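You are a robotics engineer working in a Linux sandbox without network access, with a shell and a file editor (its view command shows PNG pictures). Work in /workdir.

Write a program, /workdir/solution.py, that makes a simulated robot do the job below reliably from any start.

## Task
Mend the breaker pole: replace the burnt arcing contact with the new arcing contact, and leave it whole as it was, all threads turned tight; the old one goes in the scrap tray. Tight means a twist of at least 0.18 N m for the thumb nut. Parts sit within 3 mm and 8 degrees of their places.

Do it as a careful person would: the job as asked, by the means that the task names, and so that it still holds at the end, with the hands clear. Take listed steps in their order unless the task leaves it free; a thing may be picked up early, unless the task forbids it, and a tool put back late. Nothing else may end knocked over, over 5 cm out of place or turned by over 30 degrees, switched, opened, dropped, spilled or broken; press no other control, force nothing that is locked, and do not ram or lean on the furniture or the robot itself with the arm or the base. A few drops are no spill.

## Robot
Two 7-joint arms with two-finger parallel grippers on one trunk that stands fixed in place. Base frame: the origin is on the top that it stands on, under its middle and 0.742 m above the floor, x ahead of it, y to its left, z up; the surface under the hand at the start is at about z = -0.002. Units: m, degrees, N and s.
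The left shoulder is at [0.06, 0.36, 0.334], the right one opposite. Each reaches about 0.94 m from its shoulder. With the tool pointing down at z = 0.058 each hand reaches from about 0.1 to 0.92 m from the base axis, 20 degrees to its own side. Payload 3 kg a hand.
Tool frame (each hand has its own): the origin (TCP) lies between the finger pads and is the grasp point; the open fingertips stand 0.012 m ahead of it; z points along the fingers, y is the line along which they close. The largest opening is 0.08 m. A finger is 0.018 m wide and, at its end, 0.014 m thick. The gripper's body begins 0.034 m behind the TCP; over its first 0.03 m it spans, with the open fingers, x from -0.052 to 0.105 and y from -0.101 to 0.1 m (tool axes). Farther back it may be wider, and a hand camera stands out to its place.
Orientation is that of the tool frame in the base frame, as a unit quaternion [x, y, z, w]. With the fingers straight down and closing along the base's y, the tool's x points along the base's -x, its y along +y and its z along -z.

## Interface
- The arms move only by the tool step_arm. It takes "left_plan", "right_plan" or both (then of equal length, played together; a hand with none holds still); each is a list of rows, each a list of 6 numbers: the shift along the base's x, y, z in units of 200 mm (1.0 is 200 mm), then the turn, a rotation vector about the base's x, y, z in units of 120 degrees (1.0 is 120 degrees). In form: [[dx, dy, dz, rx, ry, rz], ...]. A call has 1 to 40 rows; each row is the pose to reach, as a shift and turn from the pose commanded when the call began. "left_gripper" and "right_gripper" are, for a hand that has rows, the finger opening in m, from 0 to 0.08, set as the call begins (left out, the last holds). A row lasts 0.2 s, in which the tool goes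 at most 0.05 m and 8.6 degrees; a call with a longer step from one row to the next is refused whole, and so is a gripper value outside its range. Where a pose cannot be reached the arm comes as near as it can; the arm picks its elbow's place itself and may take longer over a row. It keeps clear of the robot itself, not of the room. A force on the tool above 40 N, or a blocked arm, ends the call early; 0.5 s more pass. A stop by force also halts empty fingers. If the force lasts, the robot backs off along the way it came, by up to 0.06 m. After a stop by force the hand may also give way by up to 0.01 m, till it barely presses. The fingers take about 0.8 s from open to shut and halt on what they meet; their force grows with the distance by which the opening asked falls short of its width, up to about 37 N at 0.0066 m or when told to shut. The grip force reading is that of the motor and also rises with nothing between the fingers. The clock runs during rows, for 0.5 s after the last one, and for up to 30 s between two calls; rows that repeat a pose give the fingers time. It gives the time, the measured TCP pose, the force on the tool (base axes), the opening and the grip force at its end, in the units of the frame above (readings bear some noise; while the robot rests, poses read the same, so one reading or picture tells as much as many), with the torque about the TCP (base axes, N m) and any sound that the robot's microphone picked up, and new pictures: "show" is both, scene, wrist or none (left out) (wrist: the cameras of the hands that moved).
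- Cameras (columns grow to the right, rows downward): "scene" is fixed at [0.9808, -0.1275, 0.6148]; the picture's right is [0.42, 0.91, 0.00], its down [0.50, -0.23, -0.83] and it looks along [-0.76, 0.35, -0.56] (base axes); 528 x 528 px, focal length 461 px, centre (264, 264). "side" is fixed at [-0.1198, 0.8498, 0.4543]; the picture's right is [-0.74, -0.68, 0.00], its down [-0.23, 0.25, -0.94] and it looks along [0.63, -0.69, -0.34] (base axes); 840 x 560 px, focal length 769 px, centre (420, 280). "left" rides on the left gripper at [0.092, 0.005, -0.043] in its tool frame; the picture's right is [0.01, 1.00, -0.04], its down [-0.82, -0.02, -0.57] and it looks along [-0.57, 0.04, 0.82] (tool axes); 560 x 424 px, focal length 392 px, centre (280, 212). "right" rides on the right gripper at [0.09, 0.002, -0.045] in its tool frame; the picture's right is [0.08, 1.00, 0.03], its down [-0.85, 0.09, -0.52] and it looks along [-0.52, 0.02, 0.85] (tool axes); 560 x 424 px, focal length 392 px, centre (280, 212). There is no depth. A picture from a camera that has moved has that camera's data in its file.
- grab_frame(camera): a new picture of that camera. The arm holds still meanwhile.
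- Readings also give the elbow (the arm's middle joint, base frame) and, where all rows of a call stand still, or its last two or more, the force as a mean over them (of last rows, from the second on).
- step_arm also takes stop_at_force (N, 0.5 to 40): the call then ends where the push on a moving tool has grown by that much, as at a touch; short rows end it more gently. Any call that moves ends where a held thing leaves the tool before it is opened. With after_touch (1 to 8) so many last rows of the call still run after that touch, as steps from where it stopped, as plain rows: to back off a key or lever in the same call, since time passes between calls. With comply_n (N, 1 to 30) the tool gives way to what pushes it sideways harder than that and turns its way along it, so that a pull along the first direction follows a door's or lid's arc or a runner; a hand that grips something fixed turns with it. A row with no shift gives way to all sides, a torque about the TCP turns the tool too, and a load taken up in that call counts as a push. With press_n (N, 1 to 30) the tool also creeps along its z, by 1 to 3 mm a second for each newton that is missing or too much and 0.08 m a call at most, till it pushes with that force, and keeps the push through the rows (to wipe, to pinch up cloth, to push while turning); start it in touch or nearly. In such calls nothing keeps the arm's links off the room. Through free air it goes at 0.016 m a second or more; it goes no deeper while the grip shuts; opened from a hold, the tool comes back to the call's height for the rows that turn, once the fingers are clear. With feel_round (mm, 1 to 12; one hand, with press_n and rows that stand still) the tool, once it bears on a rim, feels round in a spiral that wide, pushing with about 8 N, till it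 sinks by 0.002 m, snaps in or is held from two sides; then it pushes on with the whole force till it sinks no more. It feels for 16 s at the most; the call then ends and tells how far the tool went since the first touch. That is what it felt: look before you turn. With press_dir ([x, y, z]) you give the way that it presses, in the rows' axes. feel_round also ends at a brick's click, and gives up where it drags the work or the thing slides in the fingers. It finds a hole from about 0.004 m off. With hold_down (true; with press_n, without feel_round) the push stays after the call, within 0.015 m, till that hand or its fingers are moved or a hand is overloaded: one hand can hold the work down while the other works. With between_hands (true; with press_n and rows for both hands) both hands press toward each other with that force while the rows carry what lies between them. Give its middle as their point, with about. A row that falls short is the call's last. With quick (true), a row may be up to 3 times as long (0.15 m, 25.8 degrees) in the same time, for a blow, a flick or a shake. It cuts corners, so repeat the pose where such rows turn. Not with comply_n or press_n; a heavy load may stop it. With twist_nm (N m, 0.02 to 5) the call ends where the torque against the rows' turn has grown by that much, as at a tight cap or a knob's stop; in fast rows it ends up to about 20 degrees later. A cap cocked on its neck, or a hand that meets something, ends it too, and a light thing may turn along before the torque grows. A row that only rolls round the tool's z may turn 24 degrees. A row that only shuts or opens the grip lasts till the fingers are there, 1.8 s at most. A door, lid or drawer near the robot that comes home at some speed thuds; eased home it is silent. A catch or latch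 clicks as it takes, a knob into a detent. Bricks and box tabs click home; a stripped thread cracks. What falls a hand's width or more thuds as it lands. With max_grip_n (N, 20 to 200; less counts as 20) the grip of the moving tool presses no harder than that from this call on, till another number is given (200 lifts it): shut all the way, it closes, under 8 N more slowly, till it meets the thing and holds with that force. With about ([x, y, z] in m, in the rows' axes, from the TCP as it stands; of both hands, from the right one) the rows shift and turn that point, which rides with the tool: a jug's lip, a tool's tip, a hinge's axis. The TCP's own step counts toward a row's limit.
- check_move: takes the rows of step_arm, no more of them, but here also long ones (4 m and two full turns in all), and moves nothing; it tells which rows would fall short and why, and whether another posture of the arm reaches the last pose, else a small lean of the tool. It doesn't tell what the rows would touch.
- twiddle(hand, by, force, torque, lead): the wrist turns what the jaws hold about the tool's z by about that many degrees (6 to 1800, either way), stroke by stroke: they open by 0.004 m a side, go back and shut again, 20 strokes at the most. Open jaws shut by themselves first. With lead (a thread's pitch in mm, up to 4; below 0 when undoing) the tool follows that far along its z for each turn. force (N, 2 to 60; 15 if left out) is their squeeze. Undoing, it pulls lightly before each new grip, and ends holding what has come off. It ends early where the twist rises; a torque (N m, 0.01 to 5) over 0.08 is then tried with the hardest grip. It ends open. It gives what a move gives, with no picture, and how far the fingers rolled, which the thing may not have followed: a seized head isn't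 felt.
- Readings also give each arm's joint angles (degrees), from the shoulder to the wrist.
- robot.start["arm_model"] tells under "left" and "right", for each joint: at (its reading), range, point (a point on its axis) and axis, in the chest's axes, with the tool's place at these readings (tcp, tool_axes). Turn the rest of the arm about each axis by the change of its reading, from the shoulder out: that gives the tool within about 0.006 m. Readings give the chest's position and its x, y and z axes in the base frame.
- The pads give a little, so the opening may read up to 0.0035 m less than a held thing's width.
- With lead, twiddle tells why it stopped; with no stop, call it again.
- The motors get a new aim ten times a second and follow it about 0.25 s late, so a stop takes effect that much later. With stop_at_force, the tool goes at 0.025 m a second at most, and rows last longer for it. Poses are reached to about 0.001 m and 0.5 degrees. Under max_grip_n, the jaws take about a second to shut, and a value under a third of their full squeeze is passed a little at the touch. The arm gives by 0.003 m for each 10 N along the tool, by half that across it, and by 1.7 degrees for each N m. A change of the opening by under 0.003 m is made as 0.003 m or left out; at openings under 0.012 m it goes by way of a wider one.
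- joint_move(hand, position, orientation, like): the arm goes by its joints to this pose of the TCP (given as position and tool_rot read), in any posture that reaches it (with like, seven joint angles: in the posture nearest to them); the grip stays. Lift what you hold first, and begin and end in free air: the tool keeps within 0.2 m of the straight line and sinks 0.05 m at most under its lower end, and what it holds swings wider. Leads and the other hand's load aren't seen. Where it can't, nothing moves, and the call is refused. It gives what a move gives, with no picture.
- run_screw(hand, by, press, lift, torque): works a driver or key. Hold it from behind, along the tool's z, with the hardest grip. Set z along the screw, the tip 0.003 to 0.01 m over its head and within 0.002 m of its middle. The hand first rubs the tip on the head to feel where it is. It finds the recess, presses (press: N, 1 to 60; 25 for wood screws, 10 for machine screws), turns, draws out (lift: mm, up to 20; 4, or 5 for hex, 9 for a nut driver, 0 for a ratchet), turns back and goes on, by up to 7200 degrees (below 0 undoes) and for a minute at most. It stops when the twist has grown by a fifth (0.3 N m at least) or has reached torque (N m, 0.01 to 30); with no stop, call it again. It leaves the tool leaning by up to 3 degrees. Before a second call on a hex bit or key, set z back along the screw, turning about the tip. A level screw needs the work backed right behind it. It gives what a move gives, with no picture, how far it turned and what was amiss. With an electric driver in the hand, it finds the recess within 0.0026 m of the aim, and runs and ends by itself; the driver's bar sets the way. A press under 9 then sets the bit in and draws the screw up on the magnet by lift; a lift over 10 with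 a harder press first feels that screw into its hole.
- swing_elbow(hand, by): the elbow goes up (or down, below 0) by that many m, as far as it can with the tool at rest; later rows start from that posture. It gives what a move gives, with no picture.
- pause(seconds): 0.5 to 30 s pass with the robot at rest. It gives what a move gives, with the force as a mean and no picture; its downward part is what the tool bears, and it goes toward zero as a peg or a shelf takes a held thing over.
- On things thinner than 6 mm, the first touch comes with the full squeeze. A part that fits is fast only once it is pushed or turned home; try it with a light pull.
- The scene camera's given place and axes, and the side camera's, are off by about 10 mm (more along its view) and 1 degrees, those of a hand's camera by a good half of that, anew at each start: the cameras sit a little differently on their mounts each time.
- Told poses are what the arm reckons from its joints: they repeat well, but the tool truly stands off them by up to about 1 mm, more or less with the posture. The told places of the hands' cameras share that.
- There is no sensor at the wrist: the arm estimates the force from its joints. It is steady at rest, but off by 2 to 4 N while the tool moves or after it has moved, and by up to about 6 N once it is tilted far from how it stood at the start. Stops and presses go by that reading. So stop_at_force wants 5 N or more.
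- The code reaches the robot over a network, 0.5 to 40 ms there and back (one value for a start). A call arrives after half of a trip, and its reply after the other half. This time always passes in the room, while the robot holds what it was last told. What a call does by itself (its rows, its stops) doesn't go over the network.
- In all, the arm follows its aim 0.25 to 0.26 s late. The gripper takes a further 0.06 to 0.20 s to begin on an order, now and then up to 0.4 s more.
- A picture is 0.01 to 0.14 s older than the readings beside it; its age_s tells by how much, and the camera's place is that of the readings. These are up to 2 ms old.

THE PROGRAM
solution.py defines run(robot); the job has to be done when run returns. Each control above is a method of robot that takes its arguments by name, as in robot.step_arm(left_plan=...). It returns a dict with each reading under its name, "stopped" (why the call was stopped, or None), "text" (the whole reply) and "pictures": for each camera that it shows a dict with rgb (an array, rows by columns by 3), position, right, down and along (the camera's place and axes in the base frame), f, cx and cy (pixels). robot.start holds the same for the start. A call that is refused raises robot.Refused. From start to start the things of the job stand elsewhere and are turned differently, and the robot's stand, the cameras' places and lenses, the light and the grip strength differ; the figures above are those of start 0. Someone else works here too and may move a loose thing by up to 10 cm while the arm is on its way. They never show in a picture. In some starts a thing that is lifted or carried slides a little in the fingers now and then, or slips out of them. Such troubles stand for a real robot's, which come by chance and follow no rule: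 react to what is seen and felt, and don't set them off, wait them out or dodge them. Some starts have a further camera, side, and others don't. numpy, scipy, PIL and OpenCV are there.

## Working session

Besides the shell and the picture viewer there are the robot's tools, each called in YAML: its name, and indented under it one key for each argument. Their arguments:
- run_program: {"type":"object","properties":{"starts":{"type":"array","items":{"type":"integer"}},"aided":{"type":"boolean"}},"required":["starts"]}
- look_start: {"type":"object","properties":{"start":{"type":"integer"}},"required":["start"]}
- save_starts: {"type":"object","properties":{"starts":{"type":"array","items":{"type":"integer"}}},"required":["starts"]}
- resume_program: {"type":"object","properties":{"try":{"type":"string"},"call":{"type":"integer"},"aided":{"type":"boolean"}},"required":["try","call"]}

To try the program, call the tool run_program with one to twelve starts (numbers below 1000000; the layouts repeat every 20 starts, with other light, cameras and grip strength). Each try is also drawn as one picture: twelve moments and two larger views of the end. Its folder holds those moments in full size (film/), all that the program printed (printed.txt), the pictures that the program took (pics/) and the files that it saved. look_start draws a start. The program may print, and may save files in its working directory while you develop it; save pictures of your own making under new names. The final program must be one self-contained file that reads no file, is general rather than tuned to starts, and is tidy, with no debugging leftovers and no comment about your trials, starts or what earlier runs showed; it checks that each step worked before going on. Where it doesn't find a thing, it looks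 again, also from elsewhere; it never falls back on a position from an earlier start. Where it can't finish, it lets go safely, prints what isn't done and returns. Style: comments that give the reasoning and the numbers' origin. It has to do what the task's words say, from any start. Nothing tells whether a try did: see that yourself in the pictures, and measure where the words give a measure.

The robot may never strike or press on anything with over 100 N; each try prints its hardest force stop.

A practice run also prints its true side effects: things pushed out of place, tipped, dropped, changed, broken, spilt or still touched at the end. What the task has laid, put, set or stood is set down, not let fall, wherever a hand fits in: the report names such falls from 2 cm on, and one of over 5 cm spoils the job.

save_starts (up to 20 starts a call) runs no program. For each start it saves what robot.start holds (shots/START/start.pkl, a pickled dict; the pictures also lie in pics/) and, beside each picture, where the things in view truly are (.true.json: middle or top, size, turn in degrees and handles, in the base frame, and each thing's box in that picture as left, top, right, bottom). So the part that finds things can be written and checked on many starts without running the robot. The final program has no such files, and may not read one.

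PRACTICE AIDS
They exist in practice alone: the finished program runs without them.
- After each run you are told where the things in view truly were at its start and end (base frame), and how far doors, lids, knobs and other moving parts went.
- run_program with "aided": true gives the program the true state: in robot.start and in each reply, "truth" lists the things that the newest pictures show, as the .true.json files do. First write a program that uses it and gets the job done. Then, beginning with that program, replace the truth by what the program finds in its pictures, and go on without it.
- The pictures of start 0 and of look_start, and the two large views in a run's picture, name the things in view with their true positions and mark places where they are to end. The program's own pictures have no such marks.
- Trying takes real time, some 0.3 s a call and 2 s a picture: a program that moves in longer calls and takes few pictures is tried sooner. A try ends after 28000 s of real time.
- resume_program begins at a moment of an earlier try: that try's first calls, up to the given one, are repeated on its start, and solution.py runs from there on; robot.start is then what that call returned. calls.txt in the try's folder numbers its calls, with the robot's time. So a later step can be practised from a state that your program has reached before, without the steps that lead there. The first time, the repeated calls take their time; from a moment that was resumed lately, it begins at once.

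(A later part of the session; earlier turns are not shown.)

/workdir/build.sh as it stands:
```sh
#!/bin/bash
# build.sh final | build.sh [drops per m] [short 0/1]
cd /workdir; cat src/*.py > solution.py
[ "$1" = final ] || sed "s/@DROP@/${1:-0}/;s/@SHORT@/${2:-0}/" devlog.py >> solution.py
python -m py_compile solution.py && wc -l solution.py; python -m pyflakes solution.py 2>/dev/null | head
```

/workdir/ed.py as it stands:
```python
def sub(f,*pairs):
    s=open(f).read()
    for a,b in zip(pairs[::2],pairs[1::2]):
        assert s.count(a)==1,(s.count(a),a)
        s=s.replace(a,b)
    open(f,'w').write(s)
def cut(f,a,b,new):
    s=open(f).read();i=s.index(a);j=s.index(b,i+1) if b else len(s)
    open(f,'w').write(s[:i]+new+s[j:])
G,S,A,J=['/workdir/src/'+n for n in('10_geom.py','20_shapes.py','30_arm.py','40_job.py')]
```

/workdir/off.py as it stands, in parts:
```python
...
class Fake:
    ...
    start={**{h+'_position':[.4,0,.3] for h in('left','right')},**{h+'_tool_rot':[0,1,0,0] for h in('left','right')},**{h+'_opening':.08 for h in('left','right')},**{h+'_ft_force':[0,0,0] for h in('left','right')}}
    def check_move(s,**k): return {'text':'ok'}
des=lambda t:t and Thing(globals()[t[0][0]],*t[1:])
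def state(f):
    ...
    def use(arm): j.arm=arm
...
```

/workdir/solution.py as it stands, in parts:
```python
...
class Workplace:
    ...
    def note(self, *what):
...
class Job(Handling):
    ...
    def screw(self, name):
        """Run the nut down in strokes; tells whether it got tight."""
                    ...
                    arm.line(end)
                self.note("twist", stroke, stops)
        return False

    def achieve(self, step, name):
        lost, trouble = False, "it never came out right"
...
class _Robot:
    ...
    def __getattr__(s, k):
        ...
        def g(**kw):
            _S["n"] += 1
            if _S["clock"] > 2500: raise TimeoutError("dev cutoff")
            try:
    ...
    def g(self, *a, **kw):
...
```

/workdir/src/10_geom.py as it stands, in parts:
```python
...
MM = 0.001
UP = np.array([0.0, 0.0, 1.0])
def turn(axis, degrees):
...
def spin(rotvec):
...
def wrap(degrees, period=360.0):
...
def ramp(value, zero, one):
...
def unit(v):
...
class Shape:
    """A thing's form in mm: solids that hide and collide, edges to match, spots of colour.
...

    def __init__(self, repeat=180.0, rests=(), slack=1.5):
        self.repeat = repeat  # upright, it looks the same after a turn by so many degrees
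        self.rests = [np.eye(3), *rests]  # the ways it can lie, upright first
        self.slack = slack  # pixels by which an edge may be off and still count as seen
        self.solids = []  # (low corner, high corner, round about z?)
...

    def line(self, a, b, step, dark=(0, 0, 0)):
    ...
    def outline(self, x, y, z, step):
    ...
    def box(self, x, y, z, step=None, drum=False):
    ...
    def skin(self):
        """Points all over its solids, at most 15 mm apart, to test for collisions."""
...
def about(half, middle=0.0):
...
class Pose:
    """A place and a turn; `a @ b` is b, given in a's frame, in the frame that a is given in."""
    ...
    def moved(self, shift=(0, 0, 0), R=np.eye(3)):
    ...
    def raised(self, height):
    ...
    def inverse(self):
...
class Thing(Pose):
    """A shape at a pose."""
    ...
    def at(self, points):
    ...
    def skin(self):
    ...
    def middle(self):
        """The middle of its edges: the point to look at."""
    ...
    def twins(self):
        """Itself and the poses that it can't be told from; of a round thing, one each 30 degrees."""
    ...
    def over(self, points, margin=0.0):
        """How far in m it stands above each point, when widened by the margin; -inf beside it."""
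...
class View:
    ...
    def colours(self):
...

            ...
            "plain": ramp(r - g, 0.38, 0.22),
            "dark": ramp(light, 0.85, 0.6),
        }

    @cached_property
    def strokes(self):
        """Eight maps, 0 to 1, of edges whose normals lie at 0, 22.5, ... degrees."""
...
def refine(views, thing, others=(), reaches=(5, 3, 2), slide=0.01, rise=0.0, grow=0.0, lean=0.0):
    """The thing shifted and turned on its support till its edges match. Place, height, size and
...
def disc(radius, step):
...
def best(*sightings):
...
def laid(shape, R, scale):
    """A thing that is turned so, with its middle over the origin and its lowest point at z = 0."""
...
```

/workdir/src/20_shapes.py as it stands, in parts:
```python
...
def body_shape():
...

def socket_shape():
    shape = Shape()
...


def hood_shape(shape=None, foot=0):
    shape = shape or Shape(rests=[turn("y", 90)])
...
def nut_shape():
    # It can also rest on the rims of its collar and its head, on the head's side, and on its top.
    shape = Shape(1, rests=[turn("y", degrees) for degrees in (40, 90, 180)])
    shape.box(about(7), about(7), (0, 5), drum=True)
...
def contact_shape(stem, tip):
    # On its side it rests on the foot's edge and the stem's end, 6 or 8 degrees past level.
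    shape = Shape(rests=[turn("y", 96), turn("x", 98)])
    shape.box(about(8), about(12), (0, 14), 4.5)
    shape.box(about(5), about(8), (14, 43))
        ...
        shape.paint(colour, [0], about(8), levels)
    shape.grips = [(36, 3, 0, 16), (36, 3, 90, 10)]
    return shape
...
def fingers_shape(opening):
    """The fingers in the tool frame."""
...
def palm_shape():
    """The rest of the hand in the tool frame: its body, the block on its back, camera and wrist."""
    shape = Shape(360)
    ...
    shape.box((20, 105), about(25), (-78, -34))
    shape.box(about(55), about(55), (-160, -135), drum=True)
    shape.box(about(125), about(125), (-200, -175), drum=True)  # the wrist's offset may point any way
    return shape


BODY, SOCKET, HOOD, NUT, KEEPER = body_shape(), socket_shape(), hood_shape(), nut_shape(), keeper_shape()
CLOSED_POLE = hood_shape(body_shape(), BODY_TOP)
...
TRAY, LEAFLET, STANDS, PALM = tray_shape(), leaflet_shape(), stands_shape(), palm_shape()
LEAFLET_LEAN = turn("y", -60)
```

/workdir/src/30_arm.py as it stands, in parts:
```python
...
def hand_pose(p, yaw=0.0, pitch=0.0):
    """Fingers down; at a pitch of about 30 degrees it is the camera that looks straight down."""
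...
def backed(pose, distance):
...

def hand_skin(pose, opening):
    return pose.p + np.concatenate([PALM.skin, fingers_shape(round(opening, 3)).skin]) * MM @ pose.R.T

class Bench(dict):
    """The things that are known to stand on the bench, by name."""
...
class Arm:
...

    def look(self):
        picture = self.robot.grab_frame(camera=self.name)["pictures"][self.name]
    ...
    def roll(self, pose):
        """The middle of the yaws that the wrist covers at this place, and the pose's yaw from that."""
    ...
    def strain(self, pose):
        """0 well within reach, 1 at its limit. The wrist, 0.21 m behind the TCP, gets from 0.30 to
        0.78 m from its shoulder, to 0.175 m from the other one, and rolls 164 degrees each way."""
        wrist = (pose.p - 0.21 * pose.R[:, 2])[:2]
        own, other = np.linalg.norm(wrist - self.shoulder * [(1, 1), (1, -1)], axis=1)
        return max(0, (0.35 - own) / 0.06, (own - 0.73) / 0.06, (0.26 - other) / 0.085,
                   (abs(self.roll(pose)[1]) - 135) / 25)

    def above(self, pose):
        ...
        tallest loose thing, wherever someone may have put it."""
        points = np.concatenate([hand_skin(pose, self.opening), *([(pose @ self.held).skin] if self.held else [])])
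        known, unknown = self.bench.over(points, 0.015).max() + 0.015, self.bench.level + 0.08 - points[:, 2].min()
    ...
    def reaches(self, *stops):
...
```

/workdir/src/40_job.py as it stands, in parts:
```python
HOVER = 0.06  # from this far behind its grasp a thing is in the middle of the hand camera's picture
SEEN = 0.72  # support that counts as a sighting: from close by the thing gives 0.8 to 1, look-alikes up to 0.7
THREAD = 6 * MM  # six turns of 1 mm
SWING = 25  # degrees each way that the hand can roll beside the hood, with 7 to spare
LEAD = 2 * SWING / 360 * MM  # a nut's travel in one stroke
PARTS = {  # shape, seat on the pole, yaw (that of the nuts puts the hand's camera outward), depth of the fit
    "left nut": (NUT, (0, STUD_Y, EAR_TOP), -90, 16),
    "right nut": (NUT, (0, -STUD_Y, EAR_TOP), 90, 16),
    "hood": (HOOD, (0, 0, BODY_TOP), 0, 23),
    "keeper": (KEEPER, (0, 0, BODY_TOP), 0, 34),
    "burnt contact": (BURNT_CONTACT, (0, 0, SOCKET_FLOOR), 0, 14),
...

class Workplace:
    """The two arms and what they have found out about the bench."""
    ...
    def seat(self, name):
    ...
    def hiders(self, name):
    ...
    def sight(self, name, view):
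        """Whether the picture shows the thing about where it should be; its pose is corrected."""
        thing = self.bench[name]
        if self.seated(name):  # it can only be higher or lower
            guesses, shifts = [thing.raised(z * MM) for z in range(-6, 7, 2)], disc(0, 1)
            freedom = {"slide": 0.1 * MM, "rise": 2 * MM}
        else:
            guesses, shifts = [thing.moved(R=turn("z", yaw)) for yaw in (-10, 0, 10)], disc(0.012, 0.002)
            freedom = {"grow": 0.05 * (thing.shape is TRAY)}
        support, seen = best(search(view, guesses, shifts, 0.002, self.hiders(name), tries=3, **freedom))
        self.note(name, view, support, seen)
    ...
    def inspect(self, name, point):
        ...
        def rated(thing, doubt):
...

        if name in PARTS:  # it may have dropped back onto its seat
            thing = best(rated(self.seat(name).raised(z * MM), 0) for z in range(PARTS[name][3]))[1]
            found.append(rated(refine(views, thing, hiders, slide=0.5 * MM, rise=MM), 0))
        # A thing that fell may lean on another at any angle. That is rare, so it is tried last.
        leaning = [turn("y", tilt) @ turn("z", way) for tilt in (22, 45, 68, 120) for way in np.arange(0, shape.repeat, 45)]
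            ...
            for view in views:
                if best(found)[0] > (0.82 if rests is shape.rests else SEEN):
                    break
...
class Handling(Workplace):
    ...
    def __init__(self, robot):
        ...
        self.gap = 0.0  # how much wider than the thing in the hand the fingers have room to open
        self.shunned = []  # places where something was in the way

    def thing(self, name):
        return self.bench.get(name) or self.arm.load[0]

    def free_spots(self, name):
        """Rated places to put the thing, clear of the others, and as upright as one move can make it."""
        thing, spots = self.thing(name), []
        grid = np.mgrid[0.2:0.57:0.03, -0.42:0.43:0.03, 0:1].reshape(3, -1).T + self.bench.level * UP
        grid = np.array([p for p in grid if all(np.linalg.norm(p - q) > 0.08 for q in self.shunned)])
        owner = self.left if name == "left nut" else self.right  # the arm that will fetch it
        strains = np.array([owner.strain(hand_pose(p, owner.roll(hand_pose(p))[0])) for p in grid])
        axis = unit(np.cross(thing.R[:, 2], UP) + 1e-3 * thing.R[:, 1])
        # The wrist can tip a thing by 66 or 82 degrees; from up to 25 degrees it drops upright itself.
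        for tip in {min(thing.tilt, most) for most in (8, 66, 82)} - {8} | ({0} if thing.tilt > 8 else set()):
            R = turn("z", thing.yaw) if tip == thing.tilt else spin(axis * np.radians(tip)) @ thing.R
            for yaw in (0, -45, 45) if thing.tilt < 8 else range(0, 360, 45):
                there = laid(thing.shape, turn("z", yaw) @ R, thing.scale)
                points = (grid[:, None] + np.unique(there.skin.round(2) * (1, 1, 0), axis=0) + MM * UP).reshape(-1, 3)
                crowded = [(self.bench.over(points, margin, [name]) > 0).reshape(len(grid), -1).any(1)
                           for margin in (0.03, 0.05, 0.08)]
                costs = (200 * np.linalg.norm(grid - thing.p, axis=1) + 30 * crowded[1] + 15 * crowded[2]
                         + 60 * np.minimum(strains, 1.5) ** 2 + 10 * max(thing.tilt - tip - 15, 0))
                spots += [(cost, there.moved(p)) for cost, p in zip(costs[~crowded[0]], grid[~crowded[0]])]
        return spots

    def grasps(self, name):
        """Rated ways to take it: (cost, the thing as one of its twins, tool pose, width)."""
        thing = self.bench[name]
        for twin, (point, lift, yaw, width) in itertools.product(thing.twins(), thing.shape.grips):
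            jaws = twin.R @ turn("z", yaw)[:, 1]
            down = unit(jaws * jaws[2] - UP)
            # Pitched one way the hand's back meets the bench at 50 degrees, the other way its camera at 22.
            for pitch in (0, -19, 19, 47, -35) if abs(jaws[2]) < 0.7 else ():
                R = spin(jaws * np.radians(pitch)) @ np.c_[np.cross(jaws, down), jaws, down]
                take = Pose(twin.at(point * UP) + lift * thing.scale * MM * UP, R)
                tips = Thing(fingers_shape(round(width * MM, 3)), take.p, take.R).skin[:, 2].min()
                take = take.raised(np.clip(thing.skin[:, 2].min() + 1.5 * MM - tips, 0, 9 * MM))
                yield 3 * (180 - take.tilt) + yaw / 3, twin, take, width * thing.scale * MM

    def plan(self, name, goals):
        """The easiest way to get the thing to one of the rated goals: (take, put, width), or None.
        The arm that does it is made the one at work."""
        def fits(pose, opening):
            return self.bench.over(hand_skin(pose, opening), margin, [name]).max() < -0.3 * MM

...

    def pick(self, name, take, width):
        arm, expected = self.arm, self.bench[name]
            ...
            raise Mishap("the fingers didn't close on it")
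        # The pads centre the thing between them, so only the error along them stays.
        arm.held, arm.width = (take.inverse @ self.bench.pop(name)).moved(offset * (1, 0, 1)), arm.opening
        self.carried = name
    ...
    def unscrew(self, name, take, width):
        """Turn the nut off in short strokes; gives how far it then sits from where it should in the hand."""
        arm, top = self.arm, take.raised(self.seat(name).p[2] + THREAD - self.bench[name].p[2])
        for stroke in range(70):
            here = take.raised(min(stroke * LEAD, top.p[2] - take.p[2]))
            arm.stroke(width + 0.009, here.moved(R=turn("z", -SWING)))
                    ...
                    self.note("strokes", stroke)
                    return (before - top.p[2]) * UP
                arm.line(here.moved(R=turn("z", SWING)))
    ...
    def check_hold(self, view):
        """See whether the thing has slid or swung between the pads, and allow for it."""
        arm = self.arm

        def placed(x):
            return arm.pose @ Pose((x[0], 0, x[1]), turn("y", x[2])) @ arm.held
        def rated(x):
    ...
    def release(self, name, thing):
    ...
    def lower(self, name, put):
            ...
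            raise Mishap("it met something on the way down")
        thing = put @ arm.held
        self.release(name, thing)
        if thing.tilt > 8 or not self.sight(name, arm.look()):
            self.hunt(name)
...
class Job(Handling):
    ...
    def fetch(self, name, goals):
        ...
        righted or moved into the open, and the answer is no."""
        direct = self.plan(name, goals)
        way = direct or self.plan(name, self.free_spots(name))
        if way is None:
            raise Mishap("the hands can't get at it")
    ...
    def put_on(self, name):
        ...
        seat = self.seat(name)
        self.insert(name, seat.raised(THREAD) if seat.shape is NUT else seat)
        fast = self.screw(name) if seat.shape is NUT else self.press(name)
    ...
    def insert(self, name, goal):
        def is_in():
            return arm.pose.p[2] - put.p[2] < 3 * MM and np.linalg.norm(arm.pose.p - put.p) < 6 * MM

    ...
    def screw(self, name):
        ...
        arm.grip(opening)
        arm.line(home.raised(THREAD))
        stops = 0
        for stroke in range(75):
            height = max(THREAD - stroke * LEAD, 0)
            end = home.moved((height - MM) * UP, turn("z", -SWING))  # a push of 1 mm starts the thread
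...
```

View /workdir/v/m.png

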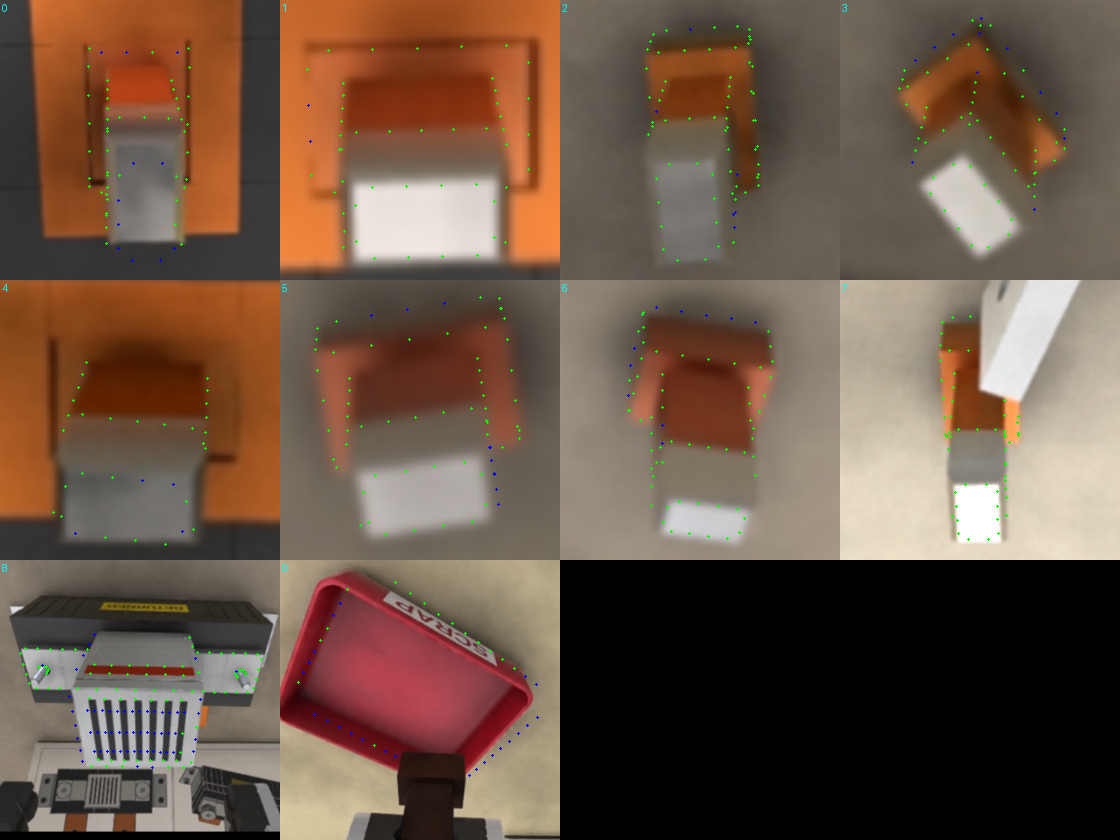

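```bash
cd /workdir && cp -r src v/src_018 && python - <<'EOF'
from ed import *
sub(G,'''        return {
            "yellow"''','''        maps = {
            "yellow"''','''            "dark": ramp(light, 0.85, 0.6),
        }
''','''            "dark": ramp(light, 0.85, 0.6),
        }
        # Widened a little, since a spot on a face that is seen edge-on lies on the outline.
        return {name: cv2.dilate(share, np.ones((5, 5))) for name, share in maps.items()}
''',
'def __init__(self, repeat=180.0, rests=(), slack=1.5):','def __init__(self, repeat=180.0, rests=(), steady=28.0, slack=1.5):',
'''        self.slack = slack''','''        self.steady = steady  # let go at a tilt of up to so many degrees, it drops upright
        self.slack = slack''')
sub(S,'''    # On its side it rests on the foot's edge and the stem's end, 6 or 8 degrees past level.
    shape = Shape(rests=[turn("y", 96), turn("x", 98)])''','''    # On its side it rests on the foot's edge and the stem's end, 6 or 8 degrees past level.
    # Standing, it topples at about 22 degrees.
    shape = Shape(rests=[turn("y", 96), turn("x", 98)], steady=14)''',
'shape.grips = [(36, 3, 0, 16), (36, 3, 90, 10)]','shape.grips = [(36, 3, 0, 16), (36, 3, 90, 10), (7, 3, 0, 24), (7, 3, 90, 16)]',
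'''    shape.box(about(55), about(55), (-160, -135), drum=True)
    shape.box(about(125), about(125), (-200, -175), drum=True)  # the wrist's offset may point any way
    return shape
''','''    shape.box(about(55), about(55), (-160, -135), drum=True)
    return shape
''',
'its body, the block on its back, camera and wrist."""','its body, the block on its back, camera and flange."""',
'BODY, SOCKET, HOOD, NUT, KEEPER = body_shape(), socket_shape(), hood_shape()','BODY, HOOD, NUT, KEEPER = body_shape(), hood_shape()')
cut(S,'def socket_shape','def hood_shape','')
sub(S,'LEAFLET_LEAN = turn("y", -60)','''LEAFLET_LEAN = turn("y", -60)
WRIST = 0.07 * unit(np.array(list(itertools.product((-1, 0, 1), repeat=3))))  # a ball round the sixth joint''')
cut(A,'def hand_skin','class Bench','')
sub(A,'''    def look(self):''','''    def skin(self, pose, opening):
        """Points all over the hand and wrist at this pose. The sixth joint lies 0.21 m behind the
        TCP and 0.088 m off the tool's axis, toward the arm."""
        inward = np.r_[self.shoulder - pose.p[:2], 0] @ pose.R * (1, 1, 0)
        hand = np.concatenate([PALM.skin, fingers_shape(round(opening, 3)).skin]) * MM
        return pose.p + np.concatenate([hand, WRIST + 0.088 * unit(inward) - 0.21 * UP]) @ pose.R.T

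    def look(self):''',
'np.concatenate([hand_skin(pose, self.opening),','np.concatenate([self.skin(pose, self.opening),',
'''and rolls 164 degrees each way."""''','''rolls 164 degrees each way
        and leans by 40 degrees toward the shoulder."""''',
'''        return max(0, (0.35 - own) / 0.06, (own - 0.73) / 0.06, (0.26 - other) / 0.085,
                   (abs(self.roll(pose)[1]) - 135) / 25)''','''        lean = np.degrees(np.arcsin(pose.R[:2, 2] @ unit(wrist - self.shoulder)))
        return max(0, (0.35 - own) / 0.06, (own - 0.73) / 0.06, (0.26 - other) / 0.085,
                   (abs(self.roll(pose)[1]) - 135) / 25, (lean - 20) / 20)''')
cut(J,'    def free_spots','    def pick(','''    def free_spots(self, name):
        """Rated places to put the thing, clear of the others, and upright if one move can make it so."""
        thing, spots = self.thing(name), []
        step = 0.03 if thing.tilt < 8 else 0.05
        grid = np.mgrid[0.2:0.57:step, -0.42:0.44:step, 0:1].reshape(3, -1).T + self.bench.level * UP
        grid = np.array([p for p in grid if all(np.linalg.norm((p - q)[:2]) > 0.08 for q in self.shunned[-5:])])
        owner = self.left if name == "left nut" else self.right  # the arm that will fetch it
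        strains = np.array([owner.strain(hand_pose(p, owner.roll(hand_pose(p))[0])) for p in grid])
        axis = unit(np.cross(thing.R[:, 2], UP) + 1e-3 * thing.R[:, 1])
        # Best is upright, then a tilt from which it drops upright. Failing that, a thing on its head
        # is laid on its side, and any other is moved as it lies to where the hand has more room.
        tilts = {0: 0} if thing.tilt < 8 else {0: 0, min(thing.tilt, thing.shape.steady): 30, thing.tilt: 1000}
        for tilt, penalty in {**tilts, **({108: 500} if thing.tilt > 130 else {})}.items():
            R = spin(axis * np.radians(thing.tilt - tilt)) @ thing.R
            for yaw in (0, -45, 45) if thing.tilt < 8 else range(0, 360, 45):
                there = laid(thing.shape, turn("z", yaw) @ R, thing.scale)
                points = (grid[:, None] + np.unique(there.skin.round(2) * (1, 1, 0), axis=0) + MM * UP).reshape(-1, 3)
                crowded = [(self.bench.over(points, margin, [name]) > 0).reshape(len(grid), -1).any(1)
                           for margin in (0.03, 0.05, 0.08, 0.12)]
                costs = (penalty + 150 * np.linalg.norm(grid - thing.p, axis=1) + 30 * np.sum(crowded, 0)
                         + 60 * np.minimum(strains, 1.5) ** 2)
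                spots += [(cost, there.moved(p)) for cost, p in zip(costs[~crowded[0]], grid[~crowded[0]])]
        return spots

    def grasps(self, name, gap, skews):
        """Rated ways to take it: (cost, the thing as one of its twins, tool pose, width)."""
        thing = self.bench[name]
        for twin, (point, lift, yaw, width) in itertools.product(thing.twins(), thing.shape.grips):
            centre, jaws, width = twin.at(point * UP), twin.R @ turn("z", yaw)[:, 1], width * thing.scale * MM
            top, down = centre[2] + thing.over(centre[None])[0], unit(jaws * jaws[2] - UP)
            if abs(jaws[2]) > 0.7 or top - centre[2] > 0.035:
                continue
            # Pitched one way the hand's back meets the bench at 50 degrees, the other way its camera at 22.
            for pitch, skew in itertools.product((0, -20, 20, 35, 47, -35), skews):
                R = turn("z", skew) @ spin(jaws * np.radians(pitch)) @ np.c_[np.cross(jaws, down), jaws, down]
                take = Pose(centre + lift * thing.scale * MM * UP, R)
                tips = Thing(fingers_shape(round(width + gap, 3)), take.p, take.R).skin[:, 2].min()
                rise = np.clip(thing.skin[:, 2].min() + 1.5 * MM - tips, 0, 9 * MM)
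                cost = 3 * (180 - take.tilt) + yaw / 3 + 4 * abs(skew)
                yield cost, twin, take.raised(rise), width
                # Beside something tall it is taken with the last 5 mm of the fingertips.
                if top - 5 * MM - tips > rise + 2 * MM:
                    yield cost + 100, twin, take.raised(min(top - 5 * MM - tips, rise + 0.01)), width

    def plan(self, name, goals):
        """The easiest way to get the thing to one of the rated goals: (take, put, width), or None.
        The arm that does it is made the one at work."""
        def fits(arm, pose, width):
            return self.bench.over(arm.skin(pose, width + gap), margin, [name]).max() < -0.3 * MM

        holding = self.arm.held is not None
        goals = sorted(goals, key=lambda goal: goal[0])
        uprights = np.reshape([goal.R[2] for _, goal in goals], (-1, 3))
        for margin, gap, skews in ((0.008, 0.016, [0]), (0.002, 0.008, [0]), (0.002, 0.016, (-30, -15, 15, 30))):
            if holding:
                takes = [(self.arm, 0, self.thing(name), self.arm.pose, self.arm.width)]
            else:
                takes = [(arm, cost + 100 * arm.strain(take) ** 2 + 15 * (arm is not self.arm), twin, take, width)
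                         for cost, twin, take, width in self.grasps(name, gap, skews) for arm in self.arms
                         if arm.strain(take) < 1 and fits(arm, take, width) and fits(arm, backed(take, HOVER), width)]
            options = []
            for arm, cost, twin, take, width in takes:
                grasp = squared(take.inverse @ twin).inverse
                # The hand may lean by up to 64 degrees as it lets go.
                for extra, goal in itertools.compress(goals, uprights @ grasp.R[:, 2] < -np.cos(np.radians(64))):
                    put = goal @ grasp
                    if (strain := arm.strain(put)) < 1:
                        extra += 100 * strain ** 2 + abs(wrap(put.yaw - take.yaw)) / 8 + 3 * (180 - put.tilt)
                        options.append((cost + extra, arm, twin, take, put, width))
            refused = []
            for _, arm, twin, take, put, width in sorted(options, key=lambda option: option[0]):
                if (refused.count((arm, take)) < (8 if holding else 3)
                        and arm.skin(put, width + gap)[:, 2].min() > self.bench.level and fits(arm, put, width)):
                    self.use(arm)
                    if arm.reaches(put) if holding else arm.reaches(backed(take, HOVER), take, put):
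                        if not holding:
                            self.bench[name] = self.bench[name].moved(R=twin.R @ self.bench[name].R.T)
                        self.gap = gap
                        return take, put, width
                    refused.append((arm, take))
        return None

''')
sub(J,'''class Workplace:''','''def squared(thing):
    """A thing in the tool frame, turned about the TCP till its sides lie flat on the pads."""
    jaws = thing.R[1] * (1, 1, 0)
    jaws = thing.R @ unit(jaws if thing.shape is NUT else jaws * (abs(jaws) == abs(jaws).max()))
    return Pose((0, 0, 0), spin(unit(np.cross(jaws, (0, 1, 0))) * np.arccos(min(jaws[1], 1)))) @ thing


class Workplace:''',
'''        # The pads centre the thing between them, so only the error along them stays.
        arm.held, arm.width = (take.inverse @ self.bench.pop(name)).moved(offset * (1, 0, 1)), arm.opening''',
'''        # The pads centre the thing between them, so only the error along them stays.
        arm.held, arm.width = squared(take.inverse @ self.bench.pop(name)).moved(offset * (1, 0, 1)), arm.opening''',
'freedom = {"slide": 0.1 * MM, "rise": 2 * MM}','freedom = {"slide": 0.3 * MM, "rise": 2 * MM}',
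'''# it can only be higher or lower''','''# it may be higher or lower, but has little play''',
'disc(0.012, 0.002)','disc(0.02, 0.002)',
'self.hiders(name), tries=3, **freedom))','self.hiders(name), **freedom))',
'''        direct = self.plan(name, goals)
        way = direct or self.plan(name, self.free_spots(name))
''','''        direct = abs(self.bench[name].tilt - goals[0][1].tilt) < 25 and self.plan(name, goals)
        if not direct:
            self.shunned.append(self.bench[name].middle)
        way = direct or self.plan(name, self.free_spots(name))
''')
EOF
cat > t7.py <<'EOF'
from off import *
import sys
rng=np.random.default_rng(int(sys.argv[1]))
def trial(j,name):
    t0=time.time();x=j.bench[name];print(name[:5],(x.middle[:2]*1e3).round(),round(x.tilt),end=': ');j.shunned=[]
    for step in range(4):
        w=x.tilt<25 and j.plan(name,[(0,j.seat(name))])
        if w: print('SEAT',end='');break
        j.shunned.append(x.middle)
        w=j.plan(name,j.free_spots(name))
        if not w: print('NONE',[k for k,t in j.bench.items() if k!=name and t.over(x.skin,.025).max()>0],end='');break
        x=w[1]@squared(w[0].inverse@j.bench[name])
        print('%s %d/%d>%d(%d,%d)'%(j.arm.name[0],180-w[0].tilt,180-w[1].tilt,round(x.tilt),*(x.middle[:2]*1e3)),end=' ')
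        if x.tilt<x.shape.steady+1: x=laid(x.shape,turn('z',x.yaw),x.scale).moved(np.r_[x.p[:2],j.bench.level])
        j.bench[name]=x
    print(' %.0fs'%(time.time()-t0),flush=True)
for f in ['runs/018_start2/19_new_contact.pkl','runs/018_start17/30_new_contact.pkl'][int(sys.argv[1])%2:][:1]:
  j,v,d=state(f);c=j.bench['new contact'];j.bench['new contact']=des(d['thing']);trial(j,'new contact');j.bench['new contact']=c
  for name in sys.argv[2:]:
    t=j.bench[name]
    for rest in t.shape.rests[1:]:
      for k in range(2):
        while True:
            p=j.bench['pole'].p+np.r_[rng.uniform(-.14,.14,2),0]
            x=laid(t.shape,turn('z',rng.uniform(0,360))@rest,t.scale).moved(p)
            if j.bench.over(x.skin+1e-4*UP,0.001,[name]).max()<0: break
        j.bench[name]=x;trial(j,name)
    j.bench[name]=t
EOF
for k in 0 1; do timeout 560 python t7.py $k "new contact" keeper hood "right nut" > v/t7$k.out 2>&1 & done; wait; cat v/t7[01].out | cut -c1-200
```

```text
new c [303. 119.] 96: r 0/0>96(449,280) l 0/0>96(550,229) l 0/0>96(550,329) r 46/34>14(450,-419)  6s
new c [134.  45.] 96: l 0/0>96(300,130) l 0/0>96(500,230) l 0/0>96(449,330) l 0/0>96(499,430)  5s
new c [392.  46.] 96: l 20/19>96(300,180) l 46/35>14(550,230) SEAT 4s
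new c [ 370. -173.] 98: l 20/63>14(299,130) SEAT 3s
new c [179.  59.] 98: l 0/0>98(299,129) l 0/0>98(550,230) l 19/63>14(449,280) SEAT 4s
keepe [214. -64.] 90: l 0/0>90(450,280) l 46/15>28(549,229) SEAT 5s
keepe [164.   5.] 90: l 0/0>90(450,279) l 0/0>90(550,229) l 0/0>90(400,179) l 0/0>90(349,80)  5s
keepe [404.  10.] 90: l 0/61>28(450,280) SEAT 2s
keepe [ 379. -119.] 90: r 0/61>28(450,-419) SEAT 2s
hood [153.  51.] 90: l 0/0>90(400,329) l 20/41>28(300,329) SEAT 9s
hood [197.  63.] 90: r 20/20>90(350,330) l 20/42>28(450,330) SEAT 9s
right [ 353. -118.] 40: r 33/5>28(450,-420) SEAT 3s
right [186.  82.] 40: r 18/8>28(250,129) SEAT 4s
right [159.  -6.] 90: r 30/0>90(200,130) r 0/0>90(500,230) r 0/0>90(350,79) r 35/26>28(500,-419)  6s
right [253.  85.] 90: r 30/0>90(249,180) r 35/26>28(450,280) SEAT 5s
right [395. -53.] 180: r 0/0>180(450,-420) r 20/51>108(550,-420) r 28/2>108(350,-169) r 20/19>108(199,130)  7s
right [ 391. -150.] 180: r 0/0>180(450,-420) r 20/52>108(550,-419) r 28/2>108(400,-69) r 0/0>108(249,129)  7s
new c [295. 231.] 96: r 0/0>96(300,329) r 0/0>96(450,-370) r 47/34>14(550,-370) SEAT 6s
new c [287.  33.] 96: l 35/34>96(200,-69) l 47/34>14(449,-370) SEAT 4s
new c [308.  96.] 96: r 0/0>96(399,-370) r 46/35>14(500,-369) SEAT 6s
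new c [307.   5.] 98: r 20/63>14(399,-369) SEAT 2s
new c [283. -17.] 98: r 20/20>98(399,-369) r 0/0>98(500,-370) r 19/63>14(549,-269) SEAT 5s
keepe [471. 205.] 90: NONE ['leaflet'] 2s
keepe [306. -38.] 90: l 35/26>28(450,-370) SEAT 3s
keepe [431. 194.] 90: r 20/20>90(500,-370) r 20/41>28(400,-369) SEAT 5s
keepe [461. 208.] 90: r 20/41>28(450,-370) SEAT 2s
hood [273. 103.] 90: r 20/20>90(399,-370) r 47/14>28(499,-419) SEAT 9s
hood [261.  90.] 90: r 20/41>28(400,-420) SEAT 5s
right [456. 180.] 40: r 0/14>28(450,-370) SEAT 9s
right [236. -22.] 40: r 0/11>28(450,-369) SEAT 6s
right [411. 225.] 90: r 35/26>28(300,330) SEAT 2s
right [441. -22.] 90: r 35/20>90(450,-370) r 47/14>28(550,-369) SEAT 4s
right [307. 114.] 180: r 20/20>180(400,-370) r 20/51>108(499,-370) r 0/0>108(549,-270) r 0/0>108(549,-170)  14s
right [248. -26.] 180: r 20/51>108(399,-370) r 0/0>108(499,-370) r 0/0>108(549,-270) r 0/0>108(549,-170)  9s
```

```bash
cd /workdir && cat > t6.py <<'EOF'
from off import *
j,v,d=state('runs/018_start2/19_new_contact.pkl');name='new contact';x=des(d['thing']);x.p[:2]=(.45,.28);j.bench[name]=x
for k,t in j.bench.items(): print(k,(t.p*1e3).round(),round(t.yaw),end='; ')
print()
goals=[g for c,g in j.free_spots(name) if 10<g.tilt<20];print(len(goals))
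for c,twin,take,w in j.grasps(name,.016,[0]):
  if w<.02:
    grasp=squared(take.inverse@twin).inverse;put=goals[0]@grasp
    if put.tilt>116:
      a=j.left
      print(round(c),round(take.yaw),round(180-take.tilt),round(180-put.tilt),'%.2f'%a.strain(take),[k for k,t in j.bench.items() if k!=name and t.over(a.skin(take,w+.016),.002).max()>0],round((a.skin(take,w+.016)[:,2].min()-j.bench.level)*1e3),sum(a.strain(g@grasp)<1 and j.bench.over(a.skin(g@grasp,w+.016),.008,[name]).max()<0 for g in goals[::5]))
EOF
python t6.py
```

```text
stands [-0. -0.  1.] 0; pole [270. -42.  -9.] -6; leaflet [439. -83.  -9.] -12; tray [ 277. -297.   -9.] -2; left nut [410.  90.  -9.] -26; right nut [230. 150.  -9.] 109; hood [321. 330.  -9.] -6; keeper [412. 180.  -9.] -6; burnt contact [ 284. -297.   -5.] -2; new contact [450. 280.  -0.] -115; 
317
60 -115 20 62 0.00 [] 1 0
160 -115 20 62 0.00 [] 5 0
105 -115 35 47 0.00 [] 1 0
205 -115 35 47 0.00 [] 5 0
141 -115 47 35 0.00 ['keeper'] 1 22
241 -115 47 35 0.00 ['keeper'] 5 21
```

```bash
cd /workdir && cat >> t6.py <<'EOF'
print([ (round(t.yaw),round(t.tilt)) for t in x.twins()])
for c,twin,take,w in j.grasps(name,.016,[0]):
    if w<.02 and c<100: print(round(c),round(take.yaw),round(180-take.tilt),round(180-(goals[0]@squared(take.inverse@twin).inverse).tilt))
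EOF
python t6.py | tail -8
```

```text
241 -115 47 35 0.00 ['keeper'] 5 21
[(-115, 96), (65, 96)]
0 -115 0 82
60 -115 20 102
60 -115 20 62
0 65 0 110
60 65 20 90
60 65 20 130
```

```bash
cd /workdir && python - <<'EOF'
from ed import *
sub(J,'''                continue
            # Pitched one way''','''                continue
            twin = twin if thing.tilt < 25 else thing
            # Pitched one way''',
'{0: 0, min(thing.tilt, thing.shape.steady): 30, thing.tilt: 1000}','{0: 0, min(thing.tilt, thing.shape.steady): 120, thing.tilt: 1000}',
'''        if name in PARTS:  # it may have dropped back onto its seat
            thing = best(rated(self.seat(name).raised(z * MM), 0) for z in range(PARTS[name][3]))[1]
            found.append(rated(refine(views, thing, hiders, slide=0.5 * MM, rise=MM), 0))
''','''        if name in PARTS:  # it may have dropped back onto its seat, straight or askew
            thing = best(rated(self.seat(name).raised(z * MM), 0) for z in range(PARTS[name][3]))[1]
            found.append(rated(refine(views, thing, hiders, slide=0.5 * MM, rise=MM), 0))
            found.append(rated(refine(views, thing, hiders, (9, 7, 5, 3, 2), 2 * MM, 2 * MM, lean=10), 0.05))
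''',
'(0.82 if rests is shape.rests else SEEN)','(0.85 if rests is shape.rests else 0.8)',
'''        thing = put @ arm.held
        self.release(name, thing)
        if thing.tilt > 8 or not self.sight(name, arm.look()):''','''        self.release(name, put @ arm.held)
        if 8 < self.bench[name].tilt < 80 or not self.sight(name, arm.look()):''',
'return arm.pose.p[2] - put.p[2] < 3 * MM and np.linalg.norm(arm.pose.p - put.p) < 6 * MM',
'return arm.pose.p[2] - put.p[2] < 4.5 * MM and np.linalg.norm(arm.pose.p - put.p) < 7 * MM',
'THREAD = 6 * MM  # six turns of 1 mm\n','',
"LEAD = 2 * SWING / 360 * MM  # a nut's travel in one stroke","LEAD = 2 * SWING / 360 * MM  # a nut's travel in one stroke, at 1 mm a turn",
'''        self.shunned = []  # places where something was in the way
''','''        self.shunned = []  # places where something was in the way
        self.threads = dict.fromkeys(PARTS, 0.0)  # how far each part had to be unscrewed
''',
'''        arm, top = self.arm, take.raised(self.seat(name).p[2] + THREAD - self.bench[name].p[2])
        for stroke in range(70):
            here = take.raised(min(stroke * LEAD, top.p[2] - take.p[2]))''','''        arm = self.arm
        for stroke in range(75):
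            here = take.raised(stroke * LEAD)''',
'''                    return (before - top.p[2]) * UP''','''                    self.threads[name] = max(self.threads[name], stroke * LEAD)
                    return (before - here.p[2]) * UP''',
'self.insert(name, seat.raised(THREAD) if seat.shape is NUT else seat)','''# A nut that was found loose catches its thread up to 2 mm higher than it was unscrewed.
        self.insert(name, seat.raised(max(self.threads.values()) + MM) if seat.shape is NUT else seat)''',
'''        arm.line(home.raised(THREAD))
''','''        arm.line(home.raised(self.threads[name]))
''',
'height = max(THREAD - stroke * LEAD, 0)','height = max(self.threads[name] - stroke * LEAD, 0)')
sub(S,'for degrees in (40, 90, 180)])','for degrees in (40, 90, 180)], steady=20)')
EOF
for k in 0 1; do timeout 560 python t7.py $k "new contact" keeper hood "right nut" > v/t7$k.out 2>&1 & done; wait; cat v/t7[01].out | cut -c1-200
```

```text
new c [303. 119.] 96: r 0/0>96(449,280) r 20/62>14(549,229) SEAT 4s
new c [134.  45.] 96: l 0/0>96(300,130) l 0/0>96(500,230) l 0/0>96(449,330) l 0/0>96(499,430)  5s
new c [392.  46.] 96: l 0/0>96(550,230) l 20/61>14(450,280) SEAT 4s
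new c [ 370. -173.] 98: l 20/63>14(299,130) SEAT 2s
new c [179.  59.] 98: r 0/0>98(300,180) r 0/0>98(450,279) l 19/63>14(550,229) SEAT 5s
keepe [214. -64.] 90: l 0/0>90(450,280) l 46/15>28(549,229) SEAT 4s
keepe [164.   5.] 90: l 0/0>90(450,279) l 0/0>90(550,229) l 0/0>90(399,180) l 0/0>90(349,80)  5s
keepe [404.  10.] 90: l 0/61>28(450,280) SEAT 2s
keepe [ 379. -119.] 90: r 0/61>28(450,-419) SEAT 2s
hood [153.  51.] 90: r 0/61>28(300,330) SEAT 5s
hood [197.  63.] 90: r 20/20>90(350,330) l 20/42>28(450,330) SEAT 9s
right [ 353. -118.] 40: r 33/22>0(500,-420) SEAT 3s
right [186.  82.] 40: r 20/20>0(200,180) SEAT 4s
right [159.  -6.] 90: r 0/0>90(200,130) r 20/49>20(499,229) SEAT 5s
right [253.  85.] 90: r 35/53>20(199,180) SEAT 3s
right [395. -53.] 180: r 0/0>180(450,-420) r 0/0>180(550,-420) r 0/0>180(200,130) r 0/0>180(200,30)  9s
right [ 391. -150.] 180: r 0/0>180(450,-420) r 0/0>180(550,-420) r 0/0>180(200,130) r 19/52>108(499,229)  9s
new c [295. 231.] 96: r 20/19>96(300,330) r 0/0>96(449,-369) r 20/61>14(549,-369) SEAT 6s
new c [287.  33.] 96: l 35/34>96(200,-69) l 47/34>14(449,-370) SEAT 5s
new c [308.  96.] 96: r 0/0>96(399,-370) r 19/62>14(499,-370) SEAT 6s
new c [307.   5.] 98: r 20/63>14(399,-369) SEAT 2s
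new c [283. -17.] 98: r 20/20>98(399,-369) r 0/0>98(500,-370) r 19/63>14(549,-269) SEAT 5s
keepe [471. 205.] 90: r 20/41>28(500,-369) SEAT 2s
keepe [306. -38.] 90: r 20/41>28(400,-370) SEAT 2s
keepe [431. 194.] 90: r 0/0>90(450,-370) r 46/14>28(549,-369) SEAT 5s
keepe [461. 208.] 90: r 20/41>28(450,-370) SEAT 2s
hood [273. 103.] 90: r 20/20>90(399,-370) r 47/14>28(499,-419) SEAT 9s
hood [261.  90.] 90: r 20/41>28(400,-420) SEAT 5s
right [456. 180.] 40: r 0/19>20(499,-370) SEAT 10s
right [236. -22.] 40: r 35/4>0(450,-369) SEAT 8s
right [411. 225.] 90: l 20/49>20(300,330) SEAT 2s
right [441. -22.] 90: l 35/35>90(400,-370) r 47/22>20(500,-370) SEAT 5s
right [307. 114.] 180: r 20/20>180(400,-370) r 47/24>108(500,-370) r 0/0>108(549,-269) r 0/0>108(550,-169)  15s
right [248. -26.] 180: l 46/24>108(399,-369) r 0/0>108(500,-370) r 0/0>108(550,-270) r 0/0>108(550,-170)  9s
```

```bash
cd /workdir && python - <<'EOF'
from ed import *
sub(J,'''                points = (grid[:, None] + np.unique(there.skin.round(2) * (1, 1, 0), axis=0) + MM * UP).reshape(-1, 3)
''','''                room = np.r_[there.skin, there.at(np.outer((90, 140, 190), UP))]  # and the hand, over its top
                points = (grid[:, None] + np.unique(room.round(2) * (1, 1, 0), axis=0) + MM * UP).reshape(-1, 3)
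''',
'''                self.note("twist", stroke, stops)
''','''                self.note("twist", stroke, stops)
            if abs(arm.opening - arm.width) > 3.5 * MM:  # the nut isn't between the fingers
                break
''')
EOF
./build.sh 1.2 1; sed -i 's/_S\["clock"\] > 2500/_S["clock"] > 2200/' solution.py
```

```text
1554 solution.py
```

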